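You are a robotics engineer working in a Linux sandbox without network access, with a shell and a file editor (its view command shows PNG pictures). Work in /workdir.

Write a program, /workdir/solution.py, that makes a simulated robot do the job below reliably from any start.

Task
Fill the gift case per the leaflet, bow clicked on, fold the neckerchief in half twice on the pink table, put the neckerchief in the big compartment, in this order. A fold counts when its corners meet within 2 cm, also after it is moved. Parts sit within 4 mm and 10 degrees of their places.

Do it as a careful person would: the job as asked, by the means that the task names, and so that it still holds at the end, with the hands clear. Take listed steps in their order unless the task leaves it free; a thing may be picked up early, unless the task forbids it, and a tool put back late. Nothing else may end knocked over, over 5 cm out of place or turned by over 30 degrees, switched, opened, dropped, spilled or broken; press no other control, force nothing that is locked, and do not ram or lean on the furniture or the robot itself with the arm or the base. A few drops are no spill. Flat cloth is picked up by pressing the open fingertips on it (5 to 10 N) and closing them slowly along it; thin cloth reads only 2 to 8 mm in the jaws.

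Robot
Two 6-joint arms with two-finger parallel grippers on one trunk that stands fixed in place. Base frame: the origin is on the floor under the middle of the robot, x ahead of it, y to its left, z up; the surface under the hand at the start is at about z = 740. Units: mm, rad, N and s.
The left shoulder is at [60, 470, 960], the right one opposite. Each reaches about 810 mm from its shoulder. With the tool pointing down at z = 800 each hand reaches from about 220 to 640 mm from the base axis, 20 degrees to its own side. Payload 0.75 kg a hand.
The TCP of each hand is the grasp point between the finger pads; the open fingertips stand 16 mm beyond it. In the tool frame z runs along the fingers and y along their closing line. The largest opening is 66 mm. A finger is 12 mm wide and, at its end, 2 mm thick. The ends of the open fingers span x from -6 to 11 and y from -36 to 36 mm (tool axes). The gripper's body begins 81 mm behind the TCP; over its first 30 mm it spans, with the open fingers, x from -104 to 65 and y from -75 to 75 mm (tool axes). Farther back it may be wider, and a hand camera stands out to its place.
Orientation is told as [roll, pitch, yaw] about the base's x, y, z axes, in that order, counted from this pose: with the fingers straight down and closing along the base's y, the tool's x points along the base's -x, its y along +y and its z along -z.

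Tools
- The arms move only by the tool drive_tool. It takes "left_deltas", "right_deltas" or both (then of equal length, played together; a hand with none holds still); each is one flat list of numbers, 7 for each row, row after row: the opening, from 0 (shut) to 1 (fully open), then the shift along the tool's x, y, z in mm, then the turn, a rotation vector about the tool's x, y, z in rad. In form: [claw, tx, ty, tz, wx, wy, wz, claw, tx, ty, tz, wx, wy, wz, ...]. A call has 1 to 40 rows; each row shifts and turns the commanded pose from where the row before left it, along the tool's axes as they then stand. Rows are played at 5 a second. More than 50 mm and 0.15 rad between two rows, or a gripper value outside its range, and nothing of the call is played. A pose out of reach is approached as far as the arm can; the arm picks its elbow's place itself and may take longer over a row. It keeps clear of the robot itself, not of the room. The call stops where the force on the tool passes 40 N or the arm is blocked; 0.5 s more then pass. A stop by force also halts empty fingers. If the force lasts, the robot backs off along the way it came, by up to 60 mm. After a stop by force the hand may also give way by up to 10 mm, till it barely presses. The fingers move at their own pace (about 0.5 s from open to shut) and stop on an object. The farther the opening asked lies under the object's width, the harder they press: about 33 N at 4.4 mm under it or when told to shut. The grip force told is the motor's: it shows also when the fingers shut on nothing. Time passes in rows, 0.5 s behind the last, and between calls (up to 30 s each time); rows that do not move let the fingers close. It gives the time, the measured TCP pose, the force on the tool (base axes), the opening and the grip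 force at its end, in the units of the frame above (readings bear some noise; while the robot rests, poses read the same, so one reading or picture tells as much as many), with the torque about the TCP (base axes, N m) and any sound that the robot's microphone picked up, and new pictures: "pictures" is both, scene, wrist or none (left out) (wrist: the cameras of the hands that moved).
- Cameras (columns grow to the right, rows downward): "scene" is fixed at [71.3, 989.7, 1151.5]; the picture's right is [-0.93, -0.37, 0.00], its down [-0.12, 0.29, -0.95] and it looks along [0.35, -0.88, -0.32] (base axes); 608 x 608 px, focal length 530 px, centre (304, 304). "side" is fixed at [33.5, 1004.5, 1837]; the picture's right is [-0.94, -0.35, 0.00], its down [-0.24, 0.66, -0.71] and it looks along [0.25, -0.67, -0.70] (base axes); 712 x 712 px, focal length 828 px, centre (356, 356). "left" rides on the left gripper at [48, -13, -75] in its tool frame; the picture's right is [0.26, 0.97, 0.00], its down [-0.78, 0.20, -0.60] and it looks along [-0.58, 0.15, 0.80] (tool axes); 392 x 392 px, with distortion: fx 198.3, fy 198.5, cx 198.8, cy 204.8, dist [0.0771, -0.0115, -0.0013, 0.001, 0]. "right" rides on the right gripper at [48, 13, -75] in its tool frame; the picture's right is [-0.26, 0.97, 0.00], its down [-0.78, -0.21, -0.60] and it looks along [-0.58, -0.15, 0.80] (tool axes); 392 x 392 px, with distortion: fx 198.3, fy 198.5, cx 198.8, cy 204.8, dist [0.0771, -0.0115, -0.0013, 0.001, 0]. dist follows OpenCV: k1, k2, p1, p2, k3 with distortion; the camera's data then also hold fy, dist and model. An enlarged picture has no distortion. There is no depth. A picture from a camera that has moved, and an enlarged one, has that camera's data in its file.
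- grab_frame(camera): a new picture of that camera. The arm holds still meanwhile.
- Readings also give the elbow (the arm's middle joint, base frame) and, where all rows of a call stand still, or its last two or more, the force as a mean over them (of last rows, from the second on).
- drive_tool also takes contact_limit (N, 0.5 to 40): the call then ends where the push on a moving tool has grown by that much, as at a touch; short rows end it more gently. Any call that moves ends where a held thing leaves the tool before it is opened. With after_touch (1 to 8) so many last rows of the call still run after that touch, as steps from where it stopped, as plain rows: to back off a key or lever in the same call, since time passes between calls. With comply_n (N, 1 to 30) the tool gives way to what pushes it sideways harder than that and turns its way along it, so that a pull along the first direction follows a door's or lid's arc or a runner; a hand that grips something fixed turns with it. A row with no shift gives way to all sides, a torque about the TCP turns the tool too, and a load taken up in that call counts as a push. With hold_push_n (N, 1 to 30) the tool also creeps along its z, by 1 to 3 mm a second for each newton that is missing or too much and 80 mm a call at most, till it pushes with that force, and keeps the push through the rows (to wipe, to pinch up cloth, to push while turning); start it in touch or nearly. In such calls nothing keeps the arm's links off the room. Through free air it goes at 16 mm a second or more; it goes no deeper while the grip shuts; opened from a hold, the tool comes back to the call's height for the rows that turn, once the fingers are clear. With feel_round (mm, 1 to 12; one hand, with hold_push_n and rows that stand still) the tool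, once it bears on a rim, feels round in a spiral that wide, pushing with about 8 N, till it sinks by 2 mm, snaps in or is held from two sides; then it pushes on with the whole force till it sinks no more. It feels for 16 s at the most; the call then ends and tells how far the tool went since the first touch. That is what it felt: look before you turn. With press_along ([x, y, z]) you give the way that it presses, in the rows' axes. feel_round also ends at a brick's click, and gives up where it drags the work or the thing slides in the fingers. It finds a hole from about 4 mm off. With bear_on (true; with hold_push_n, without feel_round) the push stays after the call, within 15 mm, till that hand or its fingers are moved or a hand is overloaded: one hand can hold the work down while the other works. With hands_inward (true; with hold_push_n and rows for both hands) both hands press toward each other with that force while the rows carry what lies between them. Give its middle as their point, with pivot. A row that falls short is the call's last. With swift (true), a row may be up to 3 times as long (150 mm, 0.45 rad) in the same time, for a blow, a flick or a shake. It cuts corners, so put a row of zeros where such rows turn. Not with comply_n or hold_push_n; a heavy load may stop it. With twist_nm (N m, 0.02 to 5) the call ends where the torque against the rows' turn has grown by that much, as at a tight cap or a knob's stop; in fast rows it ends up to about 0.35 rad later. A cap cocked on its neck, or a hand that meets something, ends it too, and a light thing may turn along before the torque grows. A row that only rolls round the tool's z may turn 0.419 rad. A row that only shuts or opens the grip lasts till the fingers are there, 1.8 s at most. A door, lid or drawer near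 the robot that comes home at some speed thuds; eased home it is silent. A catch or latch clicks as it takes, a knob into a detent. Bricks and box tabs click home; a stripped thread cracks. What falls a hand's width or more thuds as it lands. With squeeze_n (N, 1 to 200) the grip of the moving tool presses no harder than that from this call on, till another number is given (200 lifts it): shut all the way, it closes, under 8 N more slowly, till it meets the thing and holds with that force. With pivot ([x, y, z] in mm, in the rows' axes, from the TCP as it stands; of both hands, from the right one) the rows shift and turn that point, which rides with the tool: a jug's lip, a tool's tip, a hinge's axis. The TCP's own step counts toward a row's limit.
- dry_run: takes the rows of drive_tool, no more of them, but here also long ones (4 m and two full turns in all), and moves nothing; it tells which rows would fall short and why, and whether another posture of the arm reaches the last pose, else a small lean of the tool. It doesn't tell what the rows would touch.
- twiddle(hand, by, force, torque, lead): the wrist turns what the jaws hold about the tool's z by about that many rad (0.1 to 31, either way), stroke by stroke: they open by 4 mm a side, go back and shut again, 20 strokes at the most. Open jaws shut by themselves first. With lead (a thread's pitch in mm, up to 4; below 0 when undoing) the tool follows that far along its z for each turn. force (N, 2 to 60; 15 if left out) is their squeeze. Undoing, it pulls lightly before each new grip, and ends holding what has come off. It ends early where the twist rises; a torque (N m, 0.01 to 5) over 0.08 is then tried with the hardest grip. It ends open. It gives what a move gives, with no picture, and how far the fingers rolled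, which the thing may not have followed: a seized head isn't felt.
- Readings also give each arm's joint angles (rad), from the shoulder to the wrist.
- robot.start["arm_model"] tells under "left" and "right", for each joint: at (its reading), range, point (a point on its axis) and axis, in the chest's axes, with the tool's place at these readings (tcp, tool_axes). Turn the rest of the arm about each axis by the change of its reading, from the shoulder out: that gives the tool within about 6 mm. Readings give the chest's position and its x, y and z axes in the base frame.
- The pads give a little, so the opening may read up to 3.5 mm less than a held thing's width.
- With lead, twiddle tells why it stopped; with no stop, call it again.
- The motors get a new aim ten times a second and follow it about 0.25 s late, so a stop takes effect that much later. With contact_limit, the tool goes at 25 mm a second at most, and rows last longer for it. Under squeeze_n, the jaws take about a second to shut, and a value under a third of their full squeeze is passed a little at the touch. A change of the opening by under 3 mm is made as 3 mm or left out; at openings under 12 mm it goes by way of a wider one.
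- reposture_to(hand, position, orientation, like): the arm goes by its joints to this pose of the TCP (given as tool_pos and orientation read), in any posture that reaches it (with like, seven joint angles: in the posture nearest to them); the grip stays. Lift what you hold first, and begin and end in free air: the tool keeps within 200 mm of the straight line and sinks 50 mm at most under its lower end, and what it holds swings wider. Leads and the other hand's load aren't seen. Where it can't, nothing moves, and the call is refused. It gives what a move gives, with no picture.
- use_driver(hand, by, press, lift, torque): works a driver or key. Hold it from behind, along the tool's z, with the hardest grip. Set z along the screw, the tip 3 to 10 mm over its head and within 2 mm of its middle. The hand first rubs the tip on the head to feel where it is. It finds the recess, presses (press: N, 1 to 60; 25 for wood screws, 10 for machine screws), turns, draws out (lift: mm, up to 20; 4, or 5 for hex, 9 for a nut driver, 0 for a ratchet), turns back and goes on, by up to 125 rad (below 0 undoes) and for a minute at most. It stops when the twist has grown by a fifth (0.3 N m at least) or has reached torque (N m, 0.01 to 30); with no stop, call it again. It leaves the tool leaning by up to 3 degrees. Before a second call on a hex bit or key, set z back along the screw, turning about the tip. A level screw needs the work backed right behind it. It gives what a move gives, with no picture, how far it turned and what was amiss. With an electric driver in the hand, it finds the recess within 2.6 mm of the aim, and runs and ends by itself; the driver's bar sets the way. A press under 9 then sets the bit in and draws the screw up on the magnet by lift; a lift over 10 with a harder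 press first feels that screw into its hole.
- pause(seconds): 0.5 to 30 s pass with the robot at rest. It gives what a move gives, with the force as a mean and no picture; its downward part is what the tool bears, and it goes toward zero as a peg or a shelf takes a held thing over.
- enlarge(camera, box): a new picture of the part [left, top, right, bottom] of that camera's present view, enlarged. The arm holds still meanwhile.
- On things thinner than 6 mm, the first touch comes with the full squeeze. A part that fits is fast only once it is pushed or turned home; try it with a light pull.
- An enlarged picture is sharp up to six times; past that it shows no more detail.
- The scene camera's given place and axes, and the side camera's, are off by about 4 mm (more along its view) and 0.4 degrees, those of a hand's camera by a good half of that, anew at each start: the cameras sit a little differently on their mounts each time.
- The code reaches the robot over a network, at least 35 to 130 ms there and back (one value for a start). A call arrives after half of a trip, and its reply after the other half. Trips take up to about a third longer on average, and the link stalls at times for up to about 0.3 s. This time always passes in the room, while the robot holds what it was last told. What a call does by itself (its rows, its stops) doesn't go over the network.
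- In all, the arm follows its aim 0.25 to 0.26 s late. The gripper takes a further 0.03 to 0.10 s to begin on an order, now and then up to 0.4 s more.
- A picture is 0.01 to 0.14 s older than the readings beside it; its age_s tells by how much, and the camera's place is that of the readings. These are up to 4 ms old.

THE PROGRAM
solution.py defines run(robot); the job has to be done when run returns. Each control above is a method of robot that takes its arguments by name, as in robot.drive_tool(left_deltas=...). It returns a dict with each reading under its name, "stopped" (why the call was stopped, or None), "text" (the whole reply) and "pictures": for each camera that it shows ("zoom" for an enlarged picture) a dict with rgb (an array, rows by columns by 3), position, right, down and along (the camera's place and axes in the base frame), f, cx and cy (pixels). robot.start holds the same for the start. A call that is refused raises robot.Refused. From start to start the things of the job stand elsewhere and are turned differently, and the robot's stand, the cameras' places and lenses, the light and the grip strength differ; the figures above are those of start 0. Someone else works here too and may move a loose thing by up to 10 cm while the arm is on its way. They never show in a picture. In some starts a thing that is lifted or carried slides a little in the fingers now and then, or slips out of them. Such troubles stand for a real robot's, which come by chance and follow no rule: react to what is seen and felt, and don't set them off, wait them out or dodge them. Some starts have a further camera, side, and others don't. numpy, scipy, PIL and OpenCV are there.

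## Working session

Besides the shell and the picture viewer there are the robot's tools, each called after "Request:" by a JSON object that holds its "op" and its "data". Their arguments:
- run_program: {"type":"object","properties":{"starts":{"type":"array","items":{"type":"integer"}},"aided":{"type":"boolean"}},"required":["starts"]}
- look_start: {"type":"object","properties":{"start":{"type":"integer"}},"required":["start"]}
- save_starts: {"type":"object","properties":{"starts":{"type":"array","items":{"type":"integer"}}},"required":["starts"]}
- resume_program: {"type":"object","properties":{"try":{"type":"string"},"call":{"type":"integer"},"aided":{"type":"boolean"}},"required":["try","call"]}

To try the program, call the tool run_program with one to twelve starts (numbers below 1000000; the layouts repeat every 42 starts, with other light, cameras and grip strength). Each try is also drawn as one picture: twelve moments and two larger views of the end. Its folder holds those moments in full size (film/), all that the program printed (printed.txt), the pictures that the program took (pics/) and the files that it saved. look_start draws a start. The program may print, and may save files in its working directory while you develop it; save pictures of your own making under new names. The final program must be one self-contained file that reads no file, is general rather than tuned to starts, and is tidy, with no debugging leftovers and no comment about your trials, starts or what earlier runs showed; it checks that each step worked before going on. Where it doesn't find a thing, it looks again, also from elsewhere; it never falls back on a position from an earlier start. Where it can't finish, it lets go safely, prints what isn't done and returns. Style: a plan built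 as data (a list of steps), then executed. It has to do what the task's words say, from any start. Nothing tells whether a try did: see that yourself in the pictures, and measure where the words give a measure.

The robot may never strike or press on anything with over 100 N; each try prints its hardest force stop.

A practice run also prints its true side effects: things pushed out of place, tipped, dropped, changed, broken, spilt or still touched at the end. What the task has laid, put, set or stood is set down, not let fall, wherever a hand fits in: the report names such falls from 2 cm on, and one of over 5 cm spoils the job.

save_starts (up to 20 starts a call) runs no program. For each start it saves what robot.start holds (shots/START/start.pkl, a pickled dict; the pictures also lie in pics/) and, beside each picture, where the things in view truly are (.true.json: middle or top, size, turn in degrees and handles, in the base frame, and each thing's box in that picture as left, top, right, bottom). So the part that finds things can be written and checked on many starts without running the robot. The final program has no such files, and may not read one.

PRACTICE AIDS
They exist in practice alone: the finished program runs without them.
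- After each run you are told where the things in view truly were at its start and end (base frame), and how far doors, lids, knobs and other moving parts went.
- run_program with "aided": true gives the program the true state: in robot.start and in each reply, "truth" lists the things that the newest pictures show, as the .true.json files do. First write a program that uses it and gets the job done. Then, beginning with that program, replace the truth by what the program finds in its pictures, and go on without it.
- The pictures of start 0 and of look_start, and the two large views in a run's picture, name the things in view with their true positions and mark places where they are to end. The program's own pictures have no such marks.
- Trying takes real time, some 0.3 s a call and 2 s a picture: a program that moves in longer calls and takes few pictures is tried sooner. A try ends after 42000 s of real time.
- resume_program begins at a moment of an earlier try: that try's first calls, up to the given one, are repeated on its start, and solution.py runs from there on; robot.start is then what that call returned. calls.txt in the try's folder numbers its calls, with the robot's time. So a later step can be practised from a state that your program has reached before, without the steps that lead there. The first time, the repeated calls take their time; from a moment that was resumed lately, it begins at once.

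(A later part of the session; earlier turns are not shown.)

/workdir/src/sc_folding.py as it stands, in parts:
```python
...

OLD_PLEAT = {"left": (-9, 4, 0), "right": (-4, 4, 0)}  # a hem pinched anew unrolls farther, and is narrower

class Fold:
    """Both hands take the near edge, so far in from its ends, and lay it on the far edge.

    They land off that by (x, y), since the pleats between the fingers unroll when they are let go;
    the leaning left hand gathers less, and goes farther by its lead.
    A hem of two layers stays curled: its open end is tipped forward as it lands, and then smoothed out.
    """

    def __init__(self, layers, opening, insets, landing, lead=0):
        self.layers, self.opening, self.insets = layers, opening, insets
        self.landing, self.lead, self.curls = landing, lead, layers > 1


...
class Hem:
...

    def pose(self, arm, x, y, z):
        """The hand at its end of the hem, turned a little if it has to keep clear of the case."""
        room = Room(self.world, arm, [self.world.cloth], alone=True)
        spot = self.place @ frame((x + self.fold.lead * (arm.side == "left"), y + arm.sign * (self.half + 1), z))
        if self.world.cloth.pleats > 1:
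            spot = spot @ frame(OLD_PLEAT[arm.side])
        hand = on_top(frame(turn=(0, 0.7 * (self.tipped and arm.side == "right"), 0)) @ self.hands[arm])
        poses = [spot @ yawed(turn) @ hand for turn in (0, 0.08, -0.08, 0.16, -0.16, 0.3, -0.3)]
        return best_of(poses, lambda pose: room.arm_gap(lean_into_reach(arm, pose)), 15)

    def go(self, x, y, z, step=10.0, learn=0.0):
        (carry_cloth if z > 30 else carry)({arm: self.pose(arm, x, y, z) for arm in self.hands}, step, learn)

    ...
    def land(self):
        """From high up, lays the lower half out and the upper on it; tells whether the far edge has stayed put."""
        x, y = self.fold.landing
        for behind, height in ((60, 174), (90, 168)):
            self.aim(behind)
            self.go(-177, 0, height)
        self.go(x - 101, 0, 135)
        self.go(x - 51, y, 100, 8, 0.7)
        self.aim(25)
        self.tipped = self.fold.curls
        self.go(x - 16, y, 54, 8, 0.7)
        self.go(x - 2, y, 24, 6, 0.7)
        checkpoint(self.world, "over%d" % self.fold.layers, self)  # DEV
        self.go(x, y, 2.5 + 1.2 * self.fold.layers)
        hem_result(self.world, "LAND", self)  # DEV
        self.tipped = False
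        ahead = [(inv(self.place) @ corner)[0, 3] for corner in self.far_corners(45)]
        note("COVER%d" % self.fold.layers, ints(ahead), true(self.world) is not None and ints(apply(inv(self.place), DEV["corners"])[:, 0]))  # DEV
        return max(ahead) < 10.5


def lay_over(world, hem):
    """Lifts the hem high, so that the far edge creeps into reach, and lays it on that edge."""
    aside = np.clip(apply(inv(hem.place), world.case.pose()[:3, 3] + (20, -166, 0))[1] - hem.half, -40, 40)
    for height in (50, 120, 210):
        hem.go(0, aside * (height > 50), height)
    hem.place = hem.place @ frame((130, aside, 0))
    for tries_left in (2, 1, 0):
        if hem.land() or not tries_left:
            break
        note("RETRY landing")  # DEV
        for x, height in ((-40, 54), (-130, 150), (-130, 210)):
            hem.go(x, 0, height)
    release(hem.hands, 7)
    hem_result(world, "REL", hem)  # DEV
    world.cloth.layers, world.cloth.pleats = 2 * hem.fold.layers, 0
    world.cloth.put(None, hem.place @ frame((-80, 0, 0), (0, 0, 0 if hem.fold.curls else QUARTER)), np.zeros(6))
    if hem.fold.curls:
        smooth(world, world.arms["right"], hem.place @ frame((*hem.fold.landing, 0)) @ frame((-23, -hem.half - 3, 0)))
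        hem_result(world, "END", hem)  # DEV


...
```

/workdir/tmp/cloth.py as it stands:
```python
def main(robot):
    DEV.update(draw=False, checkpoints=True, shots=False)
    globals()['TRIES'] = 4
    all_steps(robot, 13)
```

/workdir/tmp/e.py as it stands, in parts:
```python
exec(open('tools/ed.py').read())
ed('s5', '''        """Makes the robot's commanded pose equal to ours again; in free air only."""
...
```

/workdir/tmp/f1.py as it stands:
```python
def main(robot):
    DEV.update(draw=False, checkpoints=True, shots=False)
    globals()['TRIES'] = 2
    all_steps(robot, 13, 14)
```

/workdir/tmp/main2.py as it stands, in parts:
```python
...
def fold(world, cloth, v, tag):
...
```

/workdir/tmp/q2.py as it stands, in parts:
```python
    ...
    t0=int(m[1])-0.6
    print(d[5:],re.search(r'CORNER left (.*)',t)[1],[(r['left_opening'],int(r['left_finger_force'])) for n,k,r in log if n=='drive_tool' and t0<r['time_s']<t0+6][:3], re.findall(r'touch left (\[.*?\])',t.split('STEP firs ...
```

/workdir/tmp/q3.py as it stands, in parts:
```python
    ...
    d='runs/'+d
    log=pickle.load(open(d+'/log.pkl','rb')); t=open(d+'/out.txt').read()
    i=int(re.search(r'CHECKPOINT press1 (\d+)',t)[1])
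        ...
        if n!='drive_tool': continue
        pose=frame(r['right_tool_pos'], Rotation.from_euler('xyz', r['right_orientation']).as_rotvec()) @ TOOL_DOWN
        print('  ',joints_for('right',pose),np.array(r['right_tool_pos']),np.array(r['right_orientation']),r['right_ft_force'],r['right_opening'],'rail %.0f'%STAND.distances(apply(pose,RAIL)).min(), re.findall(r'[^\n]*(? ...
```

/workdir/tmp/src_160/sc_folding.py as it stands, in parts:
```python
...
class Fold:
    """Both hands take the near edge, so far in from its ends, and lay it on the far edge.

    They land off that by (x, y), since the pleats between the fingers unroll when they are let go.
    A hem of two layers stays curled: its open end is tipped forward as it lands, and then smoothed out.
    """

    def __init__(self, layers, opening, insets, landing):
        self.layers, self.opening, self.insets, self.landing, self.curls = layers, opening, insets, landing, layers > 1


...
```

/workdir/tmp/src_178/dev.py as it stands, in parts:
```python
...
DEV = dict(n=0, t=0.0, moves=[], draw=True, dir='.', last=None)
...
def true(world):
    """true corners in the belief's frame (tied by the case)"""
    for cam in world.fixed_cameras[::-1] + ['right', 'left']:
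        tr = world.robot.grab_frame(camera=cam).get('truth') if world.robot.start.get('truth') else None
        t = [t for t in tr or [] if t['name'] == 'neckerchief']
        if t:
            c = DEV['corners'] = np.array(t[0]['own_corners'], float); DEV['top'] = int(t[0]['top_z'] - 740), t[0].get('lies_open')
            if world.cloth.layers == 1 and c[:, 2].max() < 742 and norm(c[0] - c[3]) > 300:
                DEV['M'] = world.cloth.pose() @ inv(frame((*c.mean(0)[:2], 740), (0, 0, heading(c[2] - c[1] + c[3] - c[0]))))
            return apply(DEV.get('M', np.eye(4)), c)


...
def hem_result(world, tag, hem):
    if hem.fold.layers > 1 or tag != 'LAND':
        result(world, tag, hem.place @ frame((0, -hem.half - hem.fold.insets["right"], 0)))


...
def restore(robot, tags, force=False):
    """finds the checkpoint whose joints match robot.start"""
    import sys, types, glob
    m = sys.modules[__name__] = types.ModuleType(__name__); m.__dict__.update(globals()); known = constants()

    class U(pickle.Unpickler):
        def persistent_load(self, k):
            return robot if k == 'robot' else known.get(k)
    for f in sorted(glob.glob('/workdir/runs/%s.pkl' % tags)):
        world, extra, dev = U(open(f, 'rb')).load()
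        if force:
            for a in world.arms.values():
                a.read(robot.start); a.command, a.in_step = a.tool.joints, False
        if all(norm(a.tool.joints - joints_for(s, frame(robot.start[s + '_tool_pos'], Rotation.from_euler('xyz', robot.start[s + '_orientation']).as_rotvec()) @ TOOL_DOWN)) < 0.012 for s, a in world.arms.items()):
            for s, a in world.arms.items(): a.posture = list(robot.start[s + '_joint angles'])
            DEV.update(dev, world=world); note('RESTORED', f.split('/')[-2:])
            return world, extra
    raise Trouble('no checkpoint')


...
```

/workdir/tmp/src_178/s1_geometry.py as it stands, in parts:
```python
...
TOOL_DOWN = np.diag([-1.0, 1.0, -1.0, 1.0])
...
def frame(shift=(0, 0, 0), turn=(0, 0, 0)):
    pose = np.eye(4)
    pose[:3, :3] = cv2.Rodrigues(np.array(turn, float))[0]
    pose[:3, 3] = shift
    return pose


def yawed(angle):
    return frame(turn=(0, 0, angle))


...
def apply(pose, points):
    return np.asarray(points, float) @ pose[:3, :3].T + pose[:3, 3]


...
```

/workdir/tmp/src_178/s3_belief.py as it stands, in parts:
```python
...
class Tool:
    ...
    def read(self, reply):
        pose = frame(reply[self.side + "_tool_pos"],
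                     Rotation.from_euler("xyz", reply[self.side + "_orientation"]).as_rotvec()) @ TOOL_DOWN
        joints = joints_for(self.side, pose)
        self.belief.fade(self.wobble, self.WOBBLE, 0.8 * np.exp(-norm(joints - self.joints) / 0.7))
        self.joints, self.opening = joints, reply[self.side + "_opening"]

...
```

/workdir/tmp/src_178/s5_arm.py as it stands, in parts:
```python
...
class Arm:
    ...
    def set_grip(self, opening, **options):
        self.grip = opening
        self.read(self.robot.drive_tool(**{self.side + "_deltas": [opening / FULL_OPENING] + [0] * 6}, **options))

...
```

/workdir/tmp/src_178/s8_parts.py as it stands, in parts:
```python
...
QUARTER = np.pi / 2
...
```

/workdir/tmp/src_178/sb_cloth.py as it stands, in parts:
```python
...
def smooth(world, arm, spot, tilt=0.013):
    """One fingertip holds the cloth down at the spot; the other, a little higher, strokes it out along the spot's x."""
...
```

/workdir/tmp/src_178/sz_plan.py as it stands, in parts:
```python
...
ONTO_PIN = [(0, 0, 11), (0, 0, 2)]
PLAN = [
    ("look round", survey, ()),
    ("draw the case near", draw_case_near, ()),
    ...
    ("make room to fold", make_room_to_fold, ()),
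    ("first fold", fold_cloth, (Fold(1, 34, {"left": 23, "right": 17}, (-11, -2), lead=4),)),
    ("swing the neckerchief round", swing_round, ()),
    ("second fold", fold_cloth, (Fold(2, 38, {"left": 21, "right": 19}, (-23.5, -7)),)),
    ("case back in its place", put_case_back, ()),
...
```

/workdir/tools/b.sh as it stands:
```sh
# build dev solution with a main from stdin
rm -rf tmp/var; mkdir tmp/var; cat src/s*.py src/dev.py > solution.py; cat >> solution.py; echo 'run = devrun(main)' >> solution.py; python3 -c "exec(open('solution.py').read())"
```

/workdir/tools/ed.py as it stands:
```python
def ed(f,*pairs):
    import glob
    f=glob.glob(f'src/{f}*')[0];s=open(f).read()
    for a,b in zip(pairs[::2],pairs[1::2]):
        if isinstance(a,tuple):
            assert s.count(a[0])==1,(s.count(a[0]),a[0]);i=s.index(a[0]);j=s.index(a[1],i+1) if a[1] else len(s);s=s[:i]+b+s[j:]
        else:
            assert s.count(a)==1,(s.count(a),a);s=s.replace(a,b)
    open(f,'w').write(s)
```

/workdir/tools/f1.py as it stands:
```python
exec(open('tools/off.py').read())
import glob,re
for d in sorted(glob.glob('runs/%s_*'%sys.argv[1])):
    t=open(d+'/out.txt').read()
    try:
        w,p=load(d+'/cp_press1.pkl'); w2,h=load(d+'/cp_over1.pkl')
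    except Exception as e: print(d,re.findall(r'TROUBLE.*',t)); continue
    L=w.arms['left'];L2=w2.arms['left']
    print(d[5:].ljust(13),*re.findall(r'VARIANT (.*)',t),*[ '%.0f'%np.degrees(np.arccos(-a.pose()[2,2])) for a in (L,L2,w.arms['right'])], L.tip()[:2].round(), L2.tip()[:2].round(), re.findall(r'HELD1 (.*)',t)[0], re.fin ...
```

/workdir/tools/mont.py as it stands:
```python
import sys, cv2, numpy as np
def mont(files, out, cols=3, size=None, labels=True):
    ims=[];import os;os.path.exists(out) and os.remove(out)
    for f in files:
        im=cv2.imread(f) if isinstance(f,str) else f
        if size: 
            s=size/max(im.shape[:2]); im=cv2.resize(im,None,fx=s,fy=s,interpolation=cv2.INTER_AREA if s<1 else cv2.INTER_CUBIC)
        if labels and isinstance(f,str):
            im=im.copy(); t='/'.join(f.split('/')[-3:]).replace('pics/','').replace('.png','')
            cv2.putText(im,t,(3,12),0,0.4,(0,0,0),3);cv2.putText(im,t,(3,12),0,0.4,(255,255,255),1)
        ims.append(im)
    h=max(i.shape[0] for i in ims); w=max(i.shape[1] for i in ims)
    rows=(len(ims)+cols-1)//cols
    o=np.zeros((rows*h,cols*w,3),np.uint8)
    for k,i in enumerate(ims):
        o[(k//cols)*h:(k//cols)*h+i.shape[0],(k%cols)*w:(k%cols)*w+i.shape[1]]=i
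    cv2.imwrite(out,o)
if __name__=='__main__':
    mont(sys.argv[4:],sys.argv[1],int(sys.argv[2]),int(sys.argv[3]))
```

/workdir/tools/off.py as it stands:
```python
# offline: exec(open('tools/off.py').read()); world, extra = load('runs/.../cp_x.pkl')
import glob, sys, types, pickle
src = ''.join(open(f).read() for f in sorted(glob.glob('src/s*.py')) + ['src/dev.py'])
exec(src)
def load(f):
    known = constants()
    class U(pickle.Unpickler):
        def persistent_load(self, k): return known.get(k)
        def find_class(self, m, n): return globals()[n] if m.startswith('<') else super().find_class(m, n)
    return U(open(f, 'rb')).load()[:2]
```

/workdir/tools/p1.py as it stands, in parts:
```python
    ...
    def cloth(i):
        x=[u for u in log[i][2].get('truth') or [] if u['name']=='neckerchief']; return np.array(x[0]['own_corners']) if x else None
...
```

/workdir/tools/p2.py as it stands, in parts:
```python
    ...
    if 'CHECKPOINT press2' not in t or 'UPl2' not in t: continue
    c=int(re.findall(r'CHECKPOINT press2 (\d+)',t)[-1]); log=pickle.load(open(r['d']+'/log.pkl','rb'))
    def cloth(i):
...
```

View /workdir/tmp/m.png

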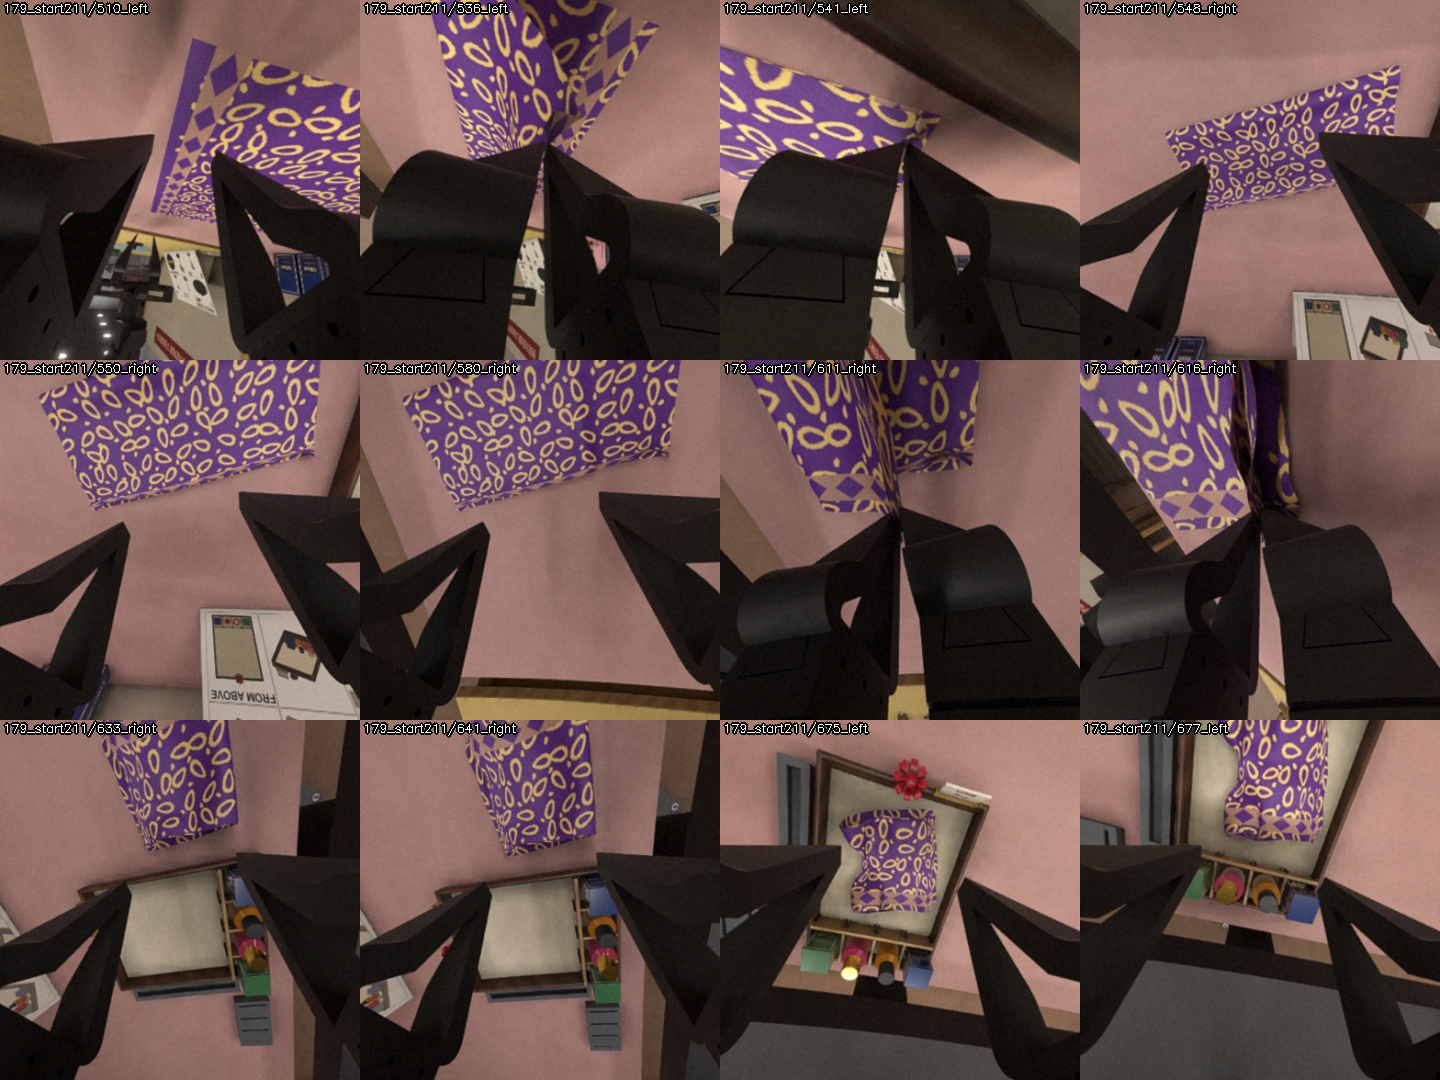

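```bash
cd /workdir && python3 - <<'E'
exec(open('tools/ed.py').read())
ed('sc','''    world.cloth.layers, world.cloth.pleats = 2 * hem.fold.layers, 0
''','''    if not hem.fold.curls: smooth(world, world.arms["right"], hem.place @ frame((*hem.fold.landing, 0)) @ frame((-19, hem.half + 1, 0))); hem_result(world, "SMO", hem)  # DEV
    world.cloth.layers, world.cloth.pleats = 2 * hem.fold.layers, 0
''')
E
sh tools/b.sh < tmp/f1.py
```

```text
(no output)
```

Request:
{"op": "run_program", "data": {"starts": [211,199,195,193,155,191], "aided": true}}

```text
start 211: the program ran to its end; ended at 209 s after 127 calls; force stops 0; side effects: none; picture: runs/180_start211/film.png
truly, at the start (base frame, mm): long divider middle [415.0, 202.0, 765.0], turned 0.0 degrees; short divider middle [285.0, 333.0, 765.0], turned -90.0 degrees; short divider middle [285.0, 297.0, 765.0], turned -90.0 degrees; short divider middle [285.0, 261.0, 765.0], turned -90.0 degrees; greeting card middle [285.0, 369.0, 767.0], turned 0.0 degrees; soap box middle [642.0, 387.0, 779.0], turned -51.0 degrees; rose water bottle middle [327.0, 462.0, 785.0], turned -22.0 degrees; amber oil bottle middle [364.0, 338.0, 785.0], turned 147.0 degrees; incense box middle [543.0, 365.0, 779.0], turned -153.0 degrees; red bow middle [650.0, 154.0, 752.0], turned 178.0 degrees; neckerchief middle [415.0, -256.0, 740.0], its own corners [[257.0, -75.0, 740.0], [234.0, -414.0, 740.0], [573.0, -437.0, 740.0], [596.0, -98.0, 740.0]], 100% lying open; pink table top [580.0, -70.0, 740.0], turned -90.0 degrees; big compartment top [447.0, 45.0, 746.0], turned -90.0 degrees; gift case middle [415.0, 45.0, 765.0], turned -90.0 degrees
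truly, at the end (base frame, mm): long divider middle [415.0, 202.0, 765.0], turned 0.0 degrees; short divider middle [285.0, 333.0, 765.0], turned -90.0 degrees; short divider middle [285.0, 297.0, 765.0], turned -90.0 degrees; short divider middle [285.0, 261.0, 765.0], turned -90.0 degrees; greeting card middle [285.0, 369.0, 767.0], turned 0.0 degrees; soap box middle [642.0, 387.0, 779.0], turned -51.0 degrees; rose water bottle middle [327.0, 462.0, 785.0], turned -22.0 degrees; amber oil bottle middle [364.0, 338.0, 785.0], turned 147.0 degrees; incense box middle [543.0, 365.0, 779.0], turned -153.0 degrees; red bow middle [650.0, 154.0, 752.0], turned 178.0 degrees; neckerchief middle [406.0, -260.0, 741.0], its own corners [[438.0, -94.0, 755.0], [513.0, -403.0, 746.0], [512.0, -408.0, 740.0], [428.0, -80.0, 740.0]], 48% lying open; pink table top [580.0, -70.0, 740.0], turned -90.0 degrees; big compartment top [428.0, 65.0, 746.0], turned -90.0 degrees; gift case middle [396.0, 65.0, 765.0], turned -90.0 degrees; gift case leaflet middle [800.0, -11.0, 873.0], turned -89.0 degrees

start 199: the program ran to its end; ended at 205 s after 136 calls; force stops 0; side effects: none; picture: runs/180_start199/film.png
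truly, at the start (base frame, mm): long divider middle [415.0, 202.0, 765.0], turned 0.0 degrees; short divider middle [285.0, 333.0, 765.0], turned -90.0 degrees; short divider middle [285.0, 297.0, 765.0], turned -90.0 degrees; short divider middle [285.0, 261.0, 765.0], turned -90.0 degrees; greeting card middle [285.0, 369.0, 767.0], turned 0.0 degrees; soap box middle [540.0, 255.0, 779.0], turned -88.0 degrees; rose water bottle middle [550.0, 489.0, 785.0], turned 38.0 degrees; amber oil bottle middle [482.0, 460.0, 785.0], turned -100.0 degrees; incense box middle [351.0, 372.0, 779.0], turned 171.0 degrees; red bow middle [566.0, 334.0, 752.0], turned 6.0 degrees; neckerchief middle [441.0, -331.0, 740.0], its own corners [[337.0, -114.0, 740.0], [224.0, -435.0, 740.0], [545.0, -548.0, 740.0], [658.0, -227.0, 740.0]], 100% lying open; pink table top [580.0, -70.0, 740.0], turned -90.0 degrees; big compartment top [447.0, 45.0, 746.0], turned -90.0 degrees; gift case middle [415.0, 45.0, 765.0], turned -90.0 degrees
truly, at the end (base frame, mm): long divider middle [415.0, 202.0, 765.0], turned 0.0 degrees; short divider middle [285.0, 333.0, 765.0], turned -90.0 degrees; short divider middle [285.0, 297.0, 765.0], turned -90.0 degrees; short divider middle [285.0, 261.0, 765.0], turned -90.0 degrees; greeting card middle [285.0, 369.0, 767.0], turned 0.0 degrees; soap box middle [540.0, 255.0, 779.0], turned -88.0 degrees; rose water bottle middle [550.0, 489.0, 785.0], turned 38.0 degrees; amber oil bottle middle [482.0, 460.0, 785.0], turned -100.0 degrees; incense box middle [351.0, 372.0, 779.0], turned 171.0 degrees; red bow middle [566.0, 334.0, 752.0], turned 6.0 degrees; neckerchief middle [410.0, -256.0, 741.0], its own corners [[442.0, -86.0,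 742.0], [508.0, -406.0, 746.0], [507.0, -410.0, 740.0], [443.0, -76.0, 740.0]], 49% lying open; big compartment top [429.0, 64.0, 746.0], turned -90.0 degrees; gift case middle [397.0, 64.0, 765.0], turned -90.0 degrees; gift case leaflet middle [755.0, 51.0, 873.0], turned -94.0 degrees

start 195: the program ran to its end; ended at 184 s after 124 calls; force stops 0; side effects: none; picture: runs/180_start195/film.png
truly, at the start (base frame, mm): long divider middle [415.0, 202.0, 765.0], turned 0.0 degrees; short divider middle [285.0, 333.0, 765.0], turned -90.0 degrees; short divider middle [285.0, 297.0, 765.0], turned -90.0 degrees; short divider middle [285.0, 261.0, 765.0], turned -90.0 degrees; greeting card middle [285.0, 369.0, 767.0], turned 0.0 degrees; soap box middle [454.0, 328.0, 779.0], turned -74.0 degrees; rose water bottle middle [389.0, 292.0, 785.0], turned -16.0 degrees; amber oil bottle middle [651.0, 403.0, 785.0], turned -20.0 degrees; incense box middle [608.0, 265.0, 779.0], turned -156.0 degrees; red bow middle [619.0, 174.0, 752.0], turned -64.0 degrees; neckerchief middle [431.0, -319.0, 740.0], its own corners [[225.0, -195.0, 740.0], [307.0, -525.0, 740.0], [637.0, -443.0, 740.0], [555.0, -113.0, 740.0]], 100% lying open; pink table top [580.0, -70.0, 740.0], turned -90.0 degrees; big compartment top [447.0, 45.0, 746.0], turned -90.0 degrees; gift case middle [415.0, 45.0, 765.0], turned -90.0 degrees
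truly, at the end (base frame, mm): long divider middle [415.0, 202.0, 765.0], turned 0.0 degrees; short divider middle [285.0, 333.0, 765.0], turned -90.0 degrees; short divider middle [285.0, 297.0, 765.0], turned -90.0 degrees; short divider middle [285.0, 261.0, 765.0], turned -90.0 degrees; greeting card middle [285.0, 369.0, 767.0], turned 0.0 degrees; soap box middle [454.0, 328.0, 779.0], turned -74.0 degrees; rose water bottle middle [389.0, 292.0, 785.0], turned -16.0 degrees; amber oil bottle middle [651.0, 403.0, 785.0], turned -20.0 degrees; incense box middle [608.0, 265.0, 779.0], turned -156.0 degrees; red bow middle [619.0, 174.0, 752.0], turned -64.0 degrees; neckerchief middle [408.0, -234.0, 741.0], its own corners [[442.0, -58.0, 740.0], [506.0, -381.0, 749.0], [507.0, -388.0, 740.0], [441.0, -54.0, 740.0]], 49% lying open; pink table top [580.0, -70.0, 740.0], turned -90.0 degrees; big compartment top [429.0, 68.0, 746.0], turned -90.0 degrees; gift case middle [397.0, 67.0, 765.0], turned -90.0 degrees; gift case leaflet middle [792.0, 39.0, 873.0], turned -89.0 degrees

start 193: the program ran to its end; ended at 191 s after 125 calls; force stops 0; side effects: none; picture: runs/180_start193/film.png
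truly, at the start (base frame, mm): long divider middle [415.0, 202.0, 765.0], turned 0.0 degrees; short divider middle [285.0, 333.0, 765.0], turned -90.0 degrees; short divider middle [285.0, 297.0, 765.0], turned -90.0 degrees; short divider middle [285.0, 261.0, 765.0], turned -90.0 degrees; greeting card middle [285.0, 369.0, 767.0], turned 0.0 degrees; soap box middle [406.0, 509.0, 779.0], turned -132.0 degrees; rose water bottle middle [467.0, 264.0, 785.0], turned 103.0 degrees; amber oil bottle middle [514.0, 431.0, 785.0], turned 120.0 degrees; incense box middle [260.0, 414.0, 779.0], turned 17.0 degrees; red bow middle [434.0, 408.0, 752.0], turned 46.0 degrees; neckerchief middle [414.0, -252.0, 740.0], its own corners [[250.0, -76.0, 740.0], [238.0, -416.0, 740.0], [578.0, -428.0, 740.0], [590.0, -88.0, 740.0]], 100% lying open; pink table top [580.0, -70.0, 740.0], turned -90.0 degrees; big compartment top [447.0, 45.0, 746.0], turned -90.0 degrees; gift case middle [415.0, 45.0, 765.0], turned -90.0 degrees; gift case leaflet middle [717.0, 114.0, 873.0], turned -94.0 degrees
truly, at the end (base frame, mm): long divider middle [415.0, 202.0, 765.0], turned 0.0 degrees; short divider middle [285.0, 333.0, 765.0], turned -90.0 degrees; short divider middle [285.0, 297.0, 765.0], turned -90.0 degrees; short divider middle [285.0, 261.0, 765.0], turned -90.0 degrees; greeting card middle [285.0, 369.0, 767.0], turned 0.0 degrees; soap box middle [406.0, 509.0, 779.0], turned -132.0 degrees; rose water bottle middle [467.0, 264.0, 785.0], turned 103.0 degrees; amber oil bottle middle [514.0, 431.0, 785.0], turned 120.0 degrees; incense box middle [260.0, 414.0, 779.0], turned 17.0 degrees; red bow middle [434.0, 408.0, 752.0], turned 46.0 degrees; neckerchief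 middle [378.0, -264.0, 742.0], its own corners [[431.0, -95.0, 743.0], [456.0, -422.0, 746.0], [456.0, -431.0, 740.0], [434.0, -91.0, 740.0]], 49% lying open; pink table top [580.0, -70.0, 740.0], turned -90.0 degrees; big compartment top [427.0, 67.0, 746.0], turned -90.0 degrees; gift case middle [395.0, 67.0, 765.0], turned -90.0 degrees

start 155: the program ran to its end; ended at 196 s after 127 calls; force stops 0; side effects: none; picture: runs/180_start155/film.png
truly, at the start (base frame, mm): long divider middle [415.0, 202.0, 765.0], turned 0.0 degrees; short divider middle [285.0, 333.0, 765.0], turned -90.0 degrees; short divider middle [285.0, 297.0, 765.0], turned -90.0 degrees; short divider middle [285.0, 261.0, 765.0], turned -90.0 degrees; greeting card middle [285.0, 369.0, 767.0], turned 0.0 degrees; soap box middle [407.0, 363.0, 779.0], turned 115.0 degrees; rose water bottle middle [611.0, 378.0, 785.0], turned 28.0 degrees; amber oil bottle middle [523.0, 457.0, 785.0], turned -127.0 degrees; incense box middle [437.0, 453.0, 779.0], turned 72.0 degrees; red bow middle [458.0, 249.0, 752.0], turned 161.0 degrees; neckerchief middle [398.0, -297.0, 740.0], its own corners [[257.0, -102.0, 740.0], [203.0, -438.0, 740.0], [539.0, -492.0, 740.0], [593.0, -156.0, 740.0]], 100% lying open; pink table top [580.0, -70.0, 740.0], turned -90.0 degrees; big compartment top [447.0, 45.0, 746.0], turned -90.0 degrees; gift case middle [415.0, 45.0, 765.0], turned -90.0 degrees
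truly, at the end (base frame, mm): long divider middle [415.0, 202.0, 765.0], turned 0.0 degrees; short divider middle [285.0, 333.0, 765.0], turned -90.0 degrees; short divider middle [285.0, 297.0, 765.0], turned -90.0 degrees; short divider middle [285.0, 261.0, 765.0], turned -90.0 degrees; greeting card middle [285.0, 369.0, 767.0], turned 0.0 degrees; soap box middle [407.0, 363.0, 779.0], turned 115.0 degrees; rose water bottle middle [611.0, 378.0, 785.0], turned 28.0 degrees; amber oil bottle middle [523.0, 457.0, 785.0], turned -127.0 degrees; incense box middle [437.0, 453.0, 779.0], turned 72.0 degrees; neckerchief middle [407.0, -254.0, 741.0], its own corners [[446.0, -77.0, 740.0], [511.0, -397.0, 749.0], [511.0, -404.0, 740.0], [434.0, -73.0, 740.0]], 49% lying open; pink table top [580.0, -70.0, 740.0], turned -90.0 degrees; big compartment top [427.0, 65.0, 746.0], turned -90.0 degrees; gift case leaflet middle [796.0, -76.0, 873.0], turned -93.0 degrees; gift case middle [396.0, 65.0, 765.0], turned -90.0 degrees

start 191: the program ran to its end; ended at 187 s after 123 calls; force stops 0; side effects: none; picture: runs/180_start191/film.png
truly, at the start (base frame, mm): long divider middle [415.0, 202.0, 765.0], turned 0.0 degrees; short divider middle [285.0, 333.0, 765.0], turned -90.0 degrees; short divider middle [285.0, 297.0, 765.0], turned -90.0 degrees; short divider middle [285.0, 261.0, 765.0], turned -90.0 degrees; greeting card middle [285.0, 369.0, 767.0], turned 0.0 degrees; soap box middle [519.0, 256.0, 779.0], turned 65.0 degrees; rose water bottle middle [562.0, 458.0, 785.0], turned 149.0 degrees; amber oil bottle middle [474.0, 414.0, 785.0], turned -39.0 degrees; incense box middle [657.0, 367.0, 779.0], turned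 -83.0 degrees; red bow middle [612.0, 234.0, 752.0], turned -30.0 degrees; neckerchief middle [404.0, -264.0, 740.0], its own corners [[224.0, -104.0, 740.0], [244.0, -444.0, 740.0], [584.0, -424.0, 740.0], [564.0, -84.0, 740.0]], 100% lying open; pink table top [580.0, -70.0, 740.0], turned -90.0 degrees; big compartment top [447.0, 45.0, 746.0], turned -90.0 degrees; gift case middle [415.0, 45.0, 765.0], turned -90.0 degrees
truly, at the end (base frame, mm): long divider middle [415.0, 202.0, 765.0], turned 0.0 degrees; short divider middle [285.0, 333.0, 765.0], turned -90.0 degrees; short divider middle [285.0, 297.0, 765.0], turned -90.0 degrees; short divider middle [285.0, 261.0, 765.0], turned -90.0 degrees; greeting card middle [285.0, 369.0, 767.0], turned 0.0 degrees; soap box middle [519.0, 256.0, 779.0], turned 65.0 degrees; rose water bottle middle [562.0, 458.0, 785.0], turned 149.0 degrees; amber oil bottle middle [474.0, 414.0, 785.0], turned -39.0 degrees; incense box middle [657.0, 367.0, 779.0], turned -83.0 degrees; red bow middle [612.0, 234.0, 752.0], turned -30.0 degrees; neckerchief middle [408.0, -255.0, 741.0], its own corners [[440.0, -79.0, 746.0], [506.0, -401.0, 753.0], [513.0, -404.0, 740.0], [433.0, -74.0, 740.0]], 49% lying open; pink table top [580.0, -70.0, 740.0], turned -90.0 degrees; big compartment top [426.0, 63.0, 746.0], turned -90.0 degrees; gift case middle [395.0, 64.0, 765.0], turned -90.0 degrees; gift case leaflet middle [784.0, 36.0, 873.0], turned -83.0 degrees
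```

```bash
cd /workdir; for d in runs/180_*; do echo "$(basename $d) $(grep -E 'HELD1|COVER1|REL1|SMO1|TROUBLE|RETRY' $d/out.txt | cut -d' ' -f2- | sed 's/gap //' | tr '\n' ' ')"; done; F=""; for s in 211 199 195 155; do F="$F $(ls runs/180_start$s/pics/*_left.png | tail -3 | tr '\n' ' ') $(ls runs/180_start$s/pics/*_right.png | tail -1)"; done; python3 tools/mont.py tmp/m.png 4 330 $F
```

```text
180_start155 HELD1 [[-2,-10,9]] [[-1,13,11]] COVER1 [1,0] [-7,-13,-2,-2] REL1 14 xy 14 [[12,-8,0],[3,7,9]] [-1,-4] 9 0.48 SMO1 13 xy 13 [[11,-7,0],[2,7,9]] [1,0] 9 0.49 
180_start191 HELD1 [[-1,-15,4]] [[-1,12,7]] COVER1 [2,1] [-14,-17,-5,-5] REL1 17 xy 9 [[-2,-9,14],[-6,4,13]] [2,-6] 14 0.49 SMO1 15 xy 9 [[6,-6,6],[-6,4,13]] [3,-2] 13 0.49 
180_start193 HELD1 [[-2,-8,7]] [[-1,18,2]] COVER1 [1,0] [-8,-14,-2,1] REL1 11 xy 9 [[-3,-4,3],[1,9,6]] [-2,-2] 14 0.49 SMO1 11 xy 9 [[-3,-4,3],[0,9,6]] [1,1] 14 0.49 
180_start195 HELD1 [[-3,-11,4]] [[0,12,8]] COVER1 [1,-8] [-1,-7,5,7] REL1 11 xy 6 [[-3,-4,1],[-1,6,9]] [-2,-5] 11 0.49 SMO1 11 xy 7 [[0,-4,0],[0,7,9]] [-2,-2] 9 0.49 
180_start199 HELD1 [[-2,-11,8]] [[-1,12,-5]] COVER1 [0,0] [-10,-18,-8,-4] REL1 10 xy 10 [[-4,-9,2],[2,5,6]] [-2,-5] 8 0.49 SMO1 10 xy 10 [[-3,-10,2],[2,4,6]] [-2,-1] 8 0.49 
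180_start211 HELD1 [[-2,-11,11]] [[-13,9,-9]] COVER1 [1,0] [-23,-16,-5,-3] REL1 24 xy 21 [[-16,-13,12],[3,5,6]] [-2,-5] 12 0.48 SMO1 23 xy 17 [[6,-16,15],[2,5,6]] [-1,-2] 15 0.48 
```

View /workdir/tmp/m.png

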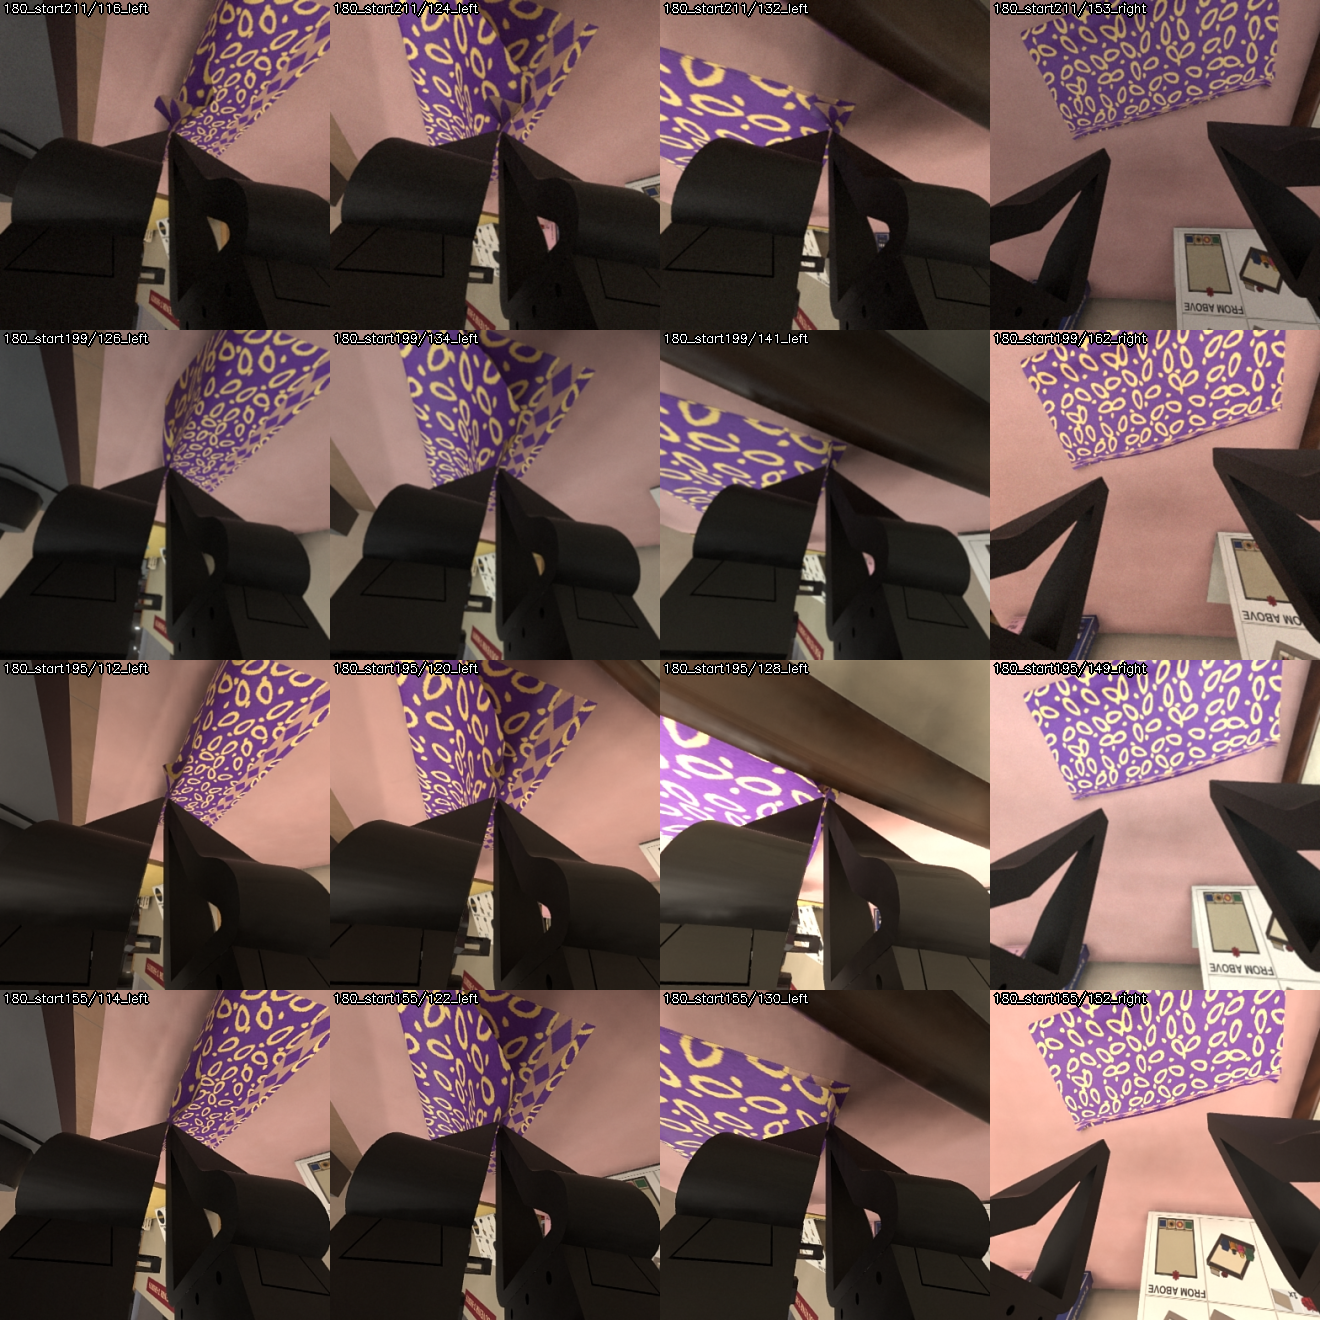

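```bash
cd /workdir && cat > tools/creep.py <<'E'
exec(open('tools/off.py').read())
import glob,sys
for d in sorted(glob.glob('runs/1[67]*')):
    try: t=open(d+'/out.txt').read()
    except: continue
    if 'RESTORED' in t or 'over2' not in t: continue
    log=pickle.load(open(d+'/log.pkl','rb'))
    a=int(re.findall(r'CHECKPOINT press2 (\d+)',t)[-1]); b=int(re.findall(r'CHECKPOINT over2 (\d+)',t)[0])
    out=[];last=None
    for n,k,r in log[a+7:b+1]:
        if 'right_tool_pos' in r: last=r
        tr=[u for u in r.get('truth') or [] if u['name']=='neckerchief']
        if n!='drive_tool' or not tr: continue
        pose=frame(last['right_tool_pos'], Rotation.from_euler('xyz', last['right_orientation']).as_rotvec()) @ TOOL_DOWN
        c=apply(inv(pose),np.array(tr[0]['own_corners'],float)); c=c[np.argsort(norm(c,axis=1))[:2]]
        out.append('%.0f/%.1f/%.1f'%(c[:,0].mean(),last['right_opening'],last['left_opening']))
    print(d[5:].replace('_start','/'),*out[:5],out[-1],re.findall(r'HELD2 (\S+)',t)[-1])
E
python3 tools/creep.py
```

```text
160/180 -9/1.8/1.8 -11/1.8/1.8 -11/1.8/1.8 -10/1.8/1.8 -11/1.8/1.8 -16/1.8/1.4 [[-14,-17,6],[-4,-23,2]]
160/181 -20/1.7/1.9 -19/1.7/1.9 -19/1.7/1.9 -18/1.7/1.9 -17/1.7/1.9 -17/1.7/1.9 [[-12,-21,16],[-13,-21,15]]
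160/182 -14/1.6/1.8 -16/1.6/1.8 -16/1.6/1.8 -16/1.6/1.8 -16/1.6/1.8 -15/1.8/1.8 [[-9,-22,14],[-9,-22,16]]
160/183 -8/1.8/1.8 -10/1.8/1.8 -10/1.8/1.8 -9/1.8/1.8 -9/1.8/1.8 -9/1.8/1.8 [[-3,-16,22],[-4,-24,17]]
160/184 -18/1.7/1.8 -19/1.7/1.8 -19/1.7/1.8 -20/1.7/1.8 -20/1.7/1.8 -16/1.8/1.8 [[-4,-22,16],[-6,-24,16]]
160/75 -16/1.8/1.6 -18/1.8/1.6 -18/1.8/1.6 -18/1.8/1.6 -17/1.8/1.6 -15/1.8/1.6 [[-3,-21,17],[-4,-22,11]]
164/104 1/1.9/1.6 -4/1.9/1.6 -5/1.9/1.6 -5/1.9/1.6 -5/1.9/1.6 -9/1.9/1.6 [[-3,-16,13],[-4,-17,5]]
164/132 -5/1.7/1.7 -3/1.7/1.7 -3/1.7/1.7 -2/1.7/1.7 -1/1.7/1.7 -1/1.7/1.7 [[-3,-9,16],[-3,-11,5]]
164/155 -2/1.9/1.6 -2/1.9/1.6 -1/1.9/1.6 -1/1.9/1.6 -1/1.9/1.6 -2/1.9/1.6 [[-8,-13,6],[-2,-9,0]]
164/177 2/1.9/1.9 -0/1.9/1.9 -0/1.9/1.9 0/1.9/1.9 -1/1.9/1.9 -5/1.9/1.9 [[-4,-12,13],[-4,-15,0]]
164/180 -5/1.8/1.8 -6/1.8/1.8 -5/1.8/1.8 -5/1.8/1.8 -5/1.8/1.8 -7/1.8/1.8 [[-2,-13,15],[-2,-15,9]]
164/184 -9/1.9/1.7 -10/1.9/1.7 -10/1.9/1.7 -11/1.9/1.7 -12/1.9/1.7 -12/1.9/1.5 [[-3,-16,14],[-2,-13,2]]
168/178 -19/1.9/1.9 -14/1.9/1.9 -14/1.9/1.9 -13/1.9/1.9 -12/1.9/1.9 -9/1.9/1.9 [[-2,-14,13],[-1,-17,12]]
168/185 -15/1.8/1.6 -13/1.8/1.6 -13/1.8/1.6 -13/1.8/1.6 -14/1.8/1.6 -12/1.9/1.6 [[-5,-20,13],[-3,-12,4]]
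168/186 4/1.9/1.6 2/1.9/1.6 2/1.9/1.6 1/1.9/1.6 2/1.9/1.6 -0/1.9/1.4 [[-3,-14,14],[-3,-9,2]]
168/187 -19/1.9/1.7 -16/1.9/1.7 -15/1.9/1.7 -15/1.9/1.7 -14/1.9/1.7 -14/1.9/1.7 [[-2,-18,10],[-2,-14,2]]
168/188 7/1.8/1.6 2/1.8/1.6 1/1.8/1.6 1/1.8/1.6 0/1.8/1.6 -2/1.8/1.6 [[-1,-6,14],[0,-13,-1]]
168/189 -9/1.8/1.8 -6/1.8/1.8 -6/1.8/1.8 -5/1.8/1.8 -4/1.8/1.8 -3/1.8/1.8 [[0,-11,18],[0,-9,6]]
169/186 -2/1.8/1.7 -5/1.8/1.7 -5/1.8/1.7 -4/1.8/1.7 -4/1.8/1.7 -7/1.8/1.6 [[-1,-22,2],[-2,-15,0]]
169/190 -3/1.9/1.7 -5/1.9/1.7 -5/1.9/1.7 -6/1.9/1.7 -7/1.9/1.7 -7/1.9/1.7 [[0,-11,5],[1,-14,1]]
169/191 -3/1.8/1.8 -2/1.8/1.8 -2/1.8/1.8 -2/1.8/1.8 -2/1.8/1.8 -2/1.8/1.8 [[-3,-10,16],[-1,-13,0]]
169/193 -4/1.9/1.6 -4/1.9/1.6 -5/1.9/1.6 -5/1.9/1.6 -5/1.9/1.6 -6/1.9/1.6 [[-2,-9,10],[-2,-16,6]]
172/185 -6/1.9/1.6 -2/1.9/1.6 -3/1.9/1.6 -4/1.9/1.6 -4/1.9/1.6 1/1.9/1.6 [[-1,2,14],[-6,-13,-3]]
172/186 9/1.8/1.7 6/1.8/1.7 6/1.8/1.7 7/1.8/1.7 6/1.8/1.7 5/1.8/1.6 [[-7,-13,5],[-2,-1,5]]
172/188 1/1.8/1.6 -5/1.8/1.6 -5/1.8/1.6 -6/1.8/1.6 -6/1.8/1.6 -9/1.8/1.6 [[-5,-20,13],[-3,-15,1]]
172/190 0/1.9/1.9 -1/1.9/1.9 -2/1.9/1.9 -2/1.9/1.9 -3/1.9/1.9 -3/1.9/1.9 [[2,-9,13],[0,-10,6]]
172/192 2/1.7/1.7 -0/1.7/1.7 2/1.7/1.7 18/1.7/1.7 65/1.7/1.7 0/1.7/1.7 [[-7,-8,0],[-8,-9,-15]]
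172/193 -1/1.9/1.9 -2/1.9/1.9 -2/1.9/1.9 -3/1.9/1.9 -3/1.9/1.9 -3/1.9/1.9 [[-3,-9,16],[-3,-13,6]]
174/194 -21/1.8/1.6 -17/1.8/1.6 -16/1.8/1.6 -15/1.8/1.6 -14/1.8/1.6 -14/1.8/1.6 [[0,-16,20],[-1,-21,6]]
174/195 -10/1.9/1.5 -11/1.9/1.5 -12/1.9/1.5 -13/1.9/1.5 -14/1.9/1.5 -14/1.9/1.5 [[-3,-13,11],[-3,-19,1]]
174/196 -9/1.9/1.7 -8/1.9/1.7 -8/1.9/1.7 -9/1.9/1.7 -9/1.9/1.7 -9/1.9/1.7 [[-8,-12,9],[-2,-15,4]]
174/197 -8/1.8/1.8 -8/1.8/1.8 -7/1.8/1.8 -7/1.8/1.8 -7/1.8/1.8 -8/1.8/1.8 [[6,-16,14],[-3,-18,10]]
174/198 -21/1.9/1.5 -19/1.9/1.5 -20/1.9/1.5 -20/1.9/1.5 -21/1.9/1.5 -18/1.9/1.5 [[-9,-16,12],[-3,-21,0]]
174/199 -7/1.8/1.8 -7/1.8/1.8 -7/1.8/1.8 -8/1.8/1.8 -8/1.8/1.8 -8/1.9/1.8 [[-2,-10,17],[-2,-17,1]]
176/156 -17/1.8/1.8 -15/1.8/1.8 -15/1.8/1.8 -16/1.8/1.8 -16/1.8/1.8 -11/1.8/1.8 [[-4,-16,15],[-2,-10,0]]
176/186 -0/2.0/1.4 -2/2.0/1.4 -2/2.0/1.4 -2/2.0/1.4 -2/2.0/1.4 -4/1.9/1.4 [[-2,-11,0],[-2,-21,5]]
176/190 -1/1.9/1.9 -3/1.9/1.9 -3/1.9/1.9 -3/1.9/1.9 -5/1.9/1.9 -5/1.9/1.9 [[0,-9,3],[0,-12,0]]
176/192 -6/2.0/1.4 -7/1.7/1.4 -6/1.7/1.4 -5/1.7/1.4 -4/1.7/1.4 -5/2.0/1.4 [[-4,-13,-1],[-2,-15,0]]
```

```bash
cd /workdir && python3 - <<'E'
exec(open('tools/ed.py').read())
ed('sc','''    if not hem.fold.curls: smooth(world, world.arms["right"], hem.place @ frame((*hem.fold.landing, 0)) @ frame((-19, hem.half + 1, 0))); hem_result(world, "SMO", hem)  # DEV
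''','''    smooth(world, world.arms["right"], hem.spot(world.arms[hem.fold.curled], *hem.fold.landing, 0) @ hem.fold.stroke)
    hem_result(world, "SMO", hem)  # DEV
''','''    if hem.fold.curls:
        smooth(world, world.arms["right"], hem.place @ frame((*hem.fold.landing, 0)) @ frame((-23, -hem.half - 3, 0)))
        hem_result(world, "END", hem)  # DEV
''','''    hem.fold.layers > 1 and hem_result(world, "END", hem)  # DEV
''','''    They land off that by (x, y), since the pleats between the fingers unroll when they are let go;
    the leaning left hand gathers less, and goes farther by its lead.
    A hem of two layers stays curled: its open end is tipped forward as it lands, and then smoothed out.
''','''    They land off that by (x, y), since the pleats between the fingers unroll when they are let go.
    The open end of a hem of two layers is tipped forward as it lands.
    One end tends to stay curled, and is smoothed out by a stroke, given from where that end has landed.
''','''landing, lead=0):''','''landing, curled, stroke):''',
'''        self.landing, self.lead, self.curls = landing, lead, layers > 1
''','''        self.landing, self.curled, self.stroke = landing, curled, stroke
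''','''    def pose(self, arm, x, y, z):
''','''    def spot(self, arm, x, y, z):
        shift = OLD_PLEAT[arm.side] if self.world.cloth.pleats > 1 else (0, 0, 0)
        return self.place @ frame(shift) @ frame((x, y + arm.sign * (self.half + 1), z))

    def pose(self, arm, x, y, z):
''','''        spot = self.place @ frame((x + self.fold.lead * (arm.side == "left"), y + arm.sign * (self.half + 1), z))
        if self.world.cloth.pleats > 1:
            spot = spot @ frame(OLD_PLEAT[arm.side])
''','','poses = [spot @ yawed(turn)','poses = [self.spot(arm, x, y, z) @ yawed(turn)','self.tipped = self.fold.curls','self.tipped = self.fold.layers > 1',
'(0, 0, 0 if hem.fold.curls else QUARTER)','(0, 0, QUARTER * (hem.fold.layers == 1))','"left": (-9, 4, 0)','"left": (-7, 3, 0)','"right": (-4, 4, 0)','"right": (-4, 3, 0)')
ed('sz','''Fold(1, 34, {"left": 23, "right": 17}, (-11, -2), lead=4)''','FIRST_FOLD','''Fold(2, 38, {"left": 21, "right": 19}, (-23.5, -7))''','SECOND_FOLD',
'PLAN = [\n','''FIRST_FOLD = Fold(1, 34, {"left": 23, "right": 17}, (-10, -1.5), "left", frame((-20, -6, 0), (0, 0, 0.5)))
SECOND_FOLD = Fold(2, 38, {"left": 21, "right": 19}, (-23.5, -7), "right", frame((-23, -2, 0)))
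PLAN = [
''')
E
grep -n "curls\|\.lead" src/*; sh tools/b.sh < tmp/cloth.py
```

```text
(no output)
```

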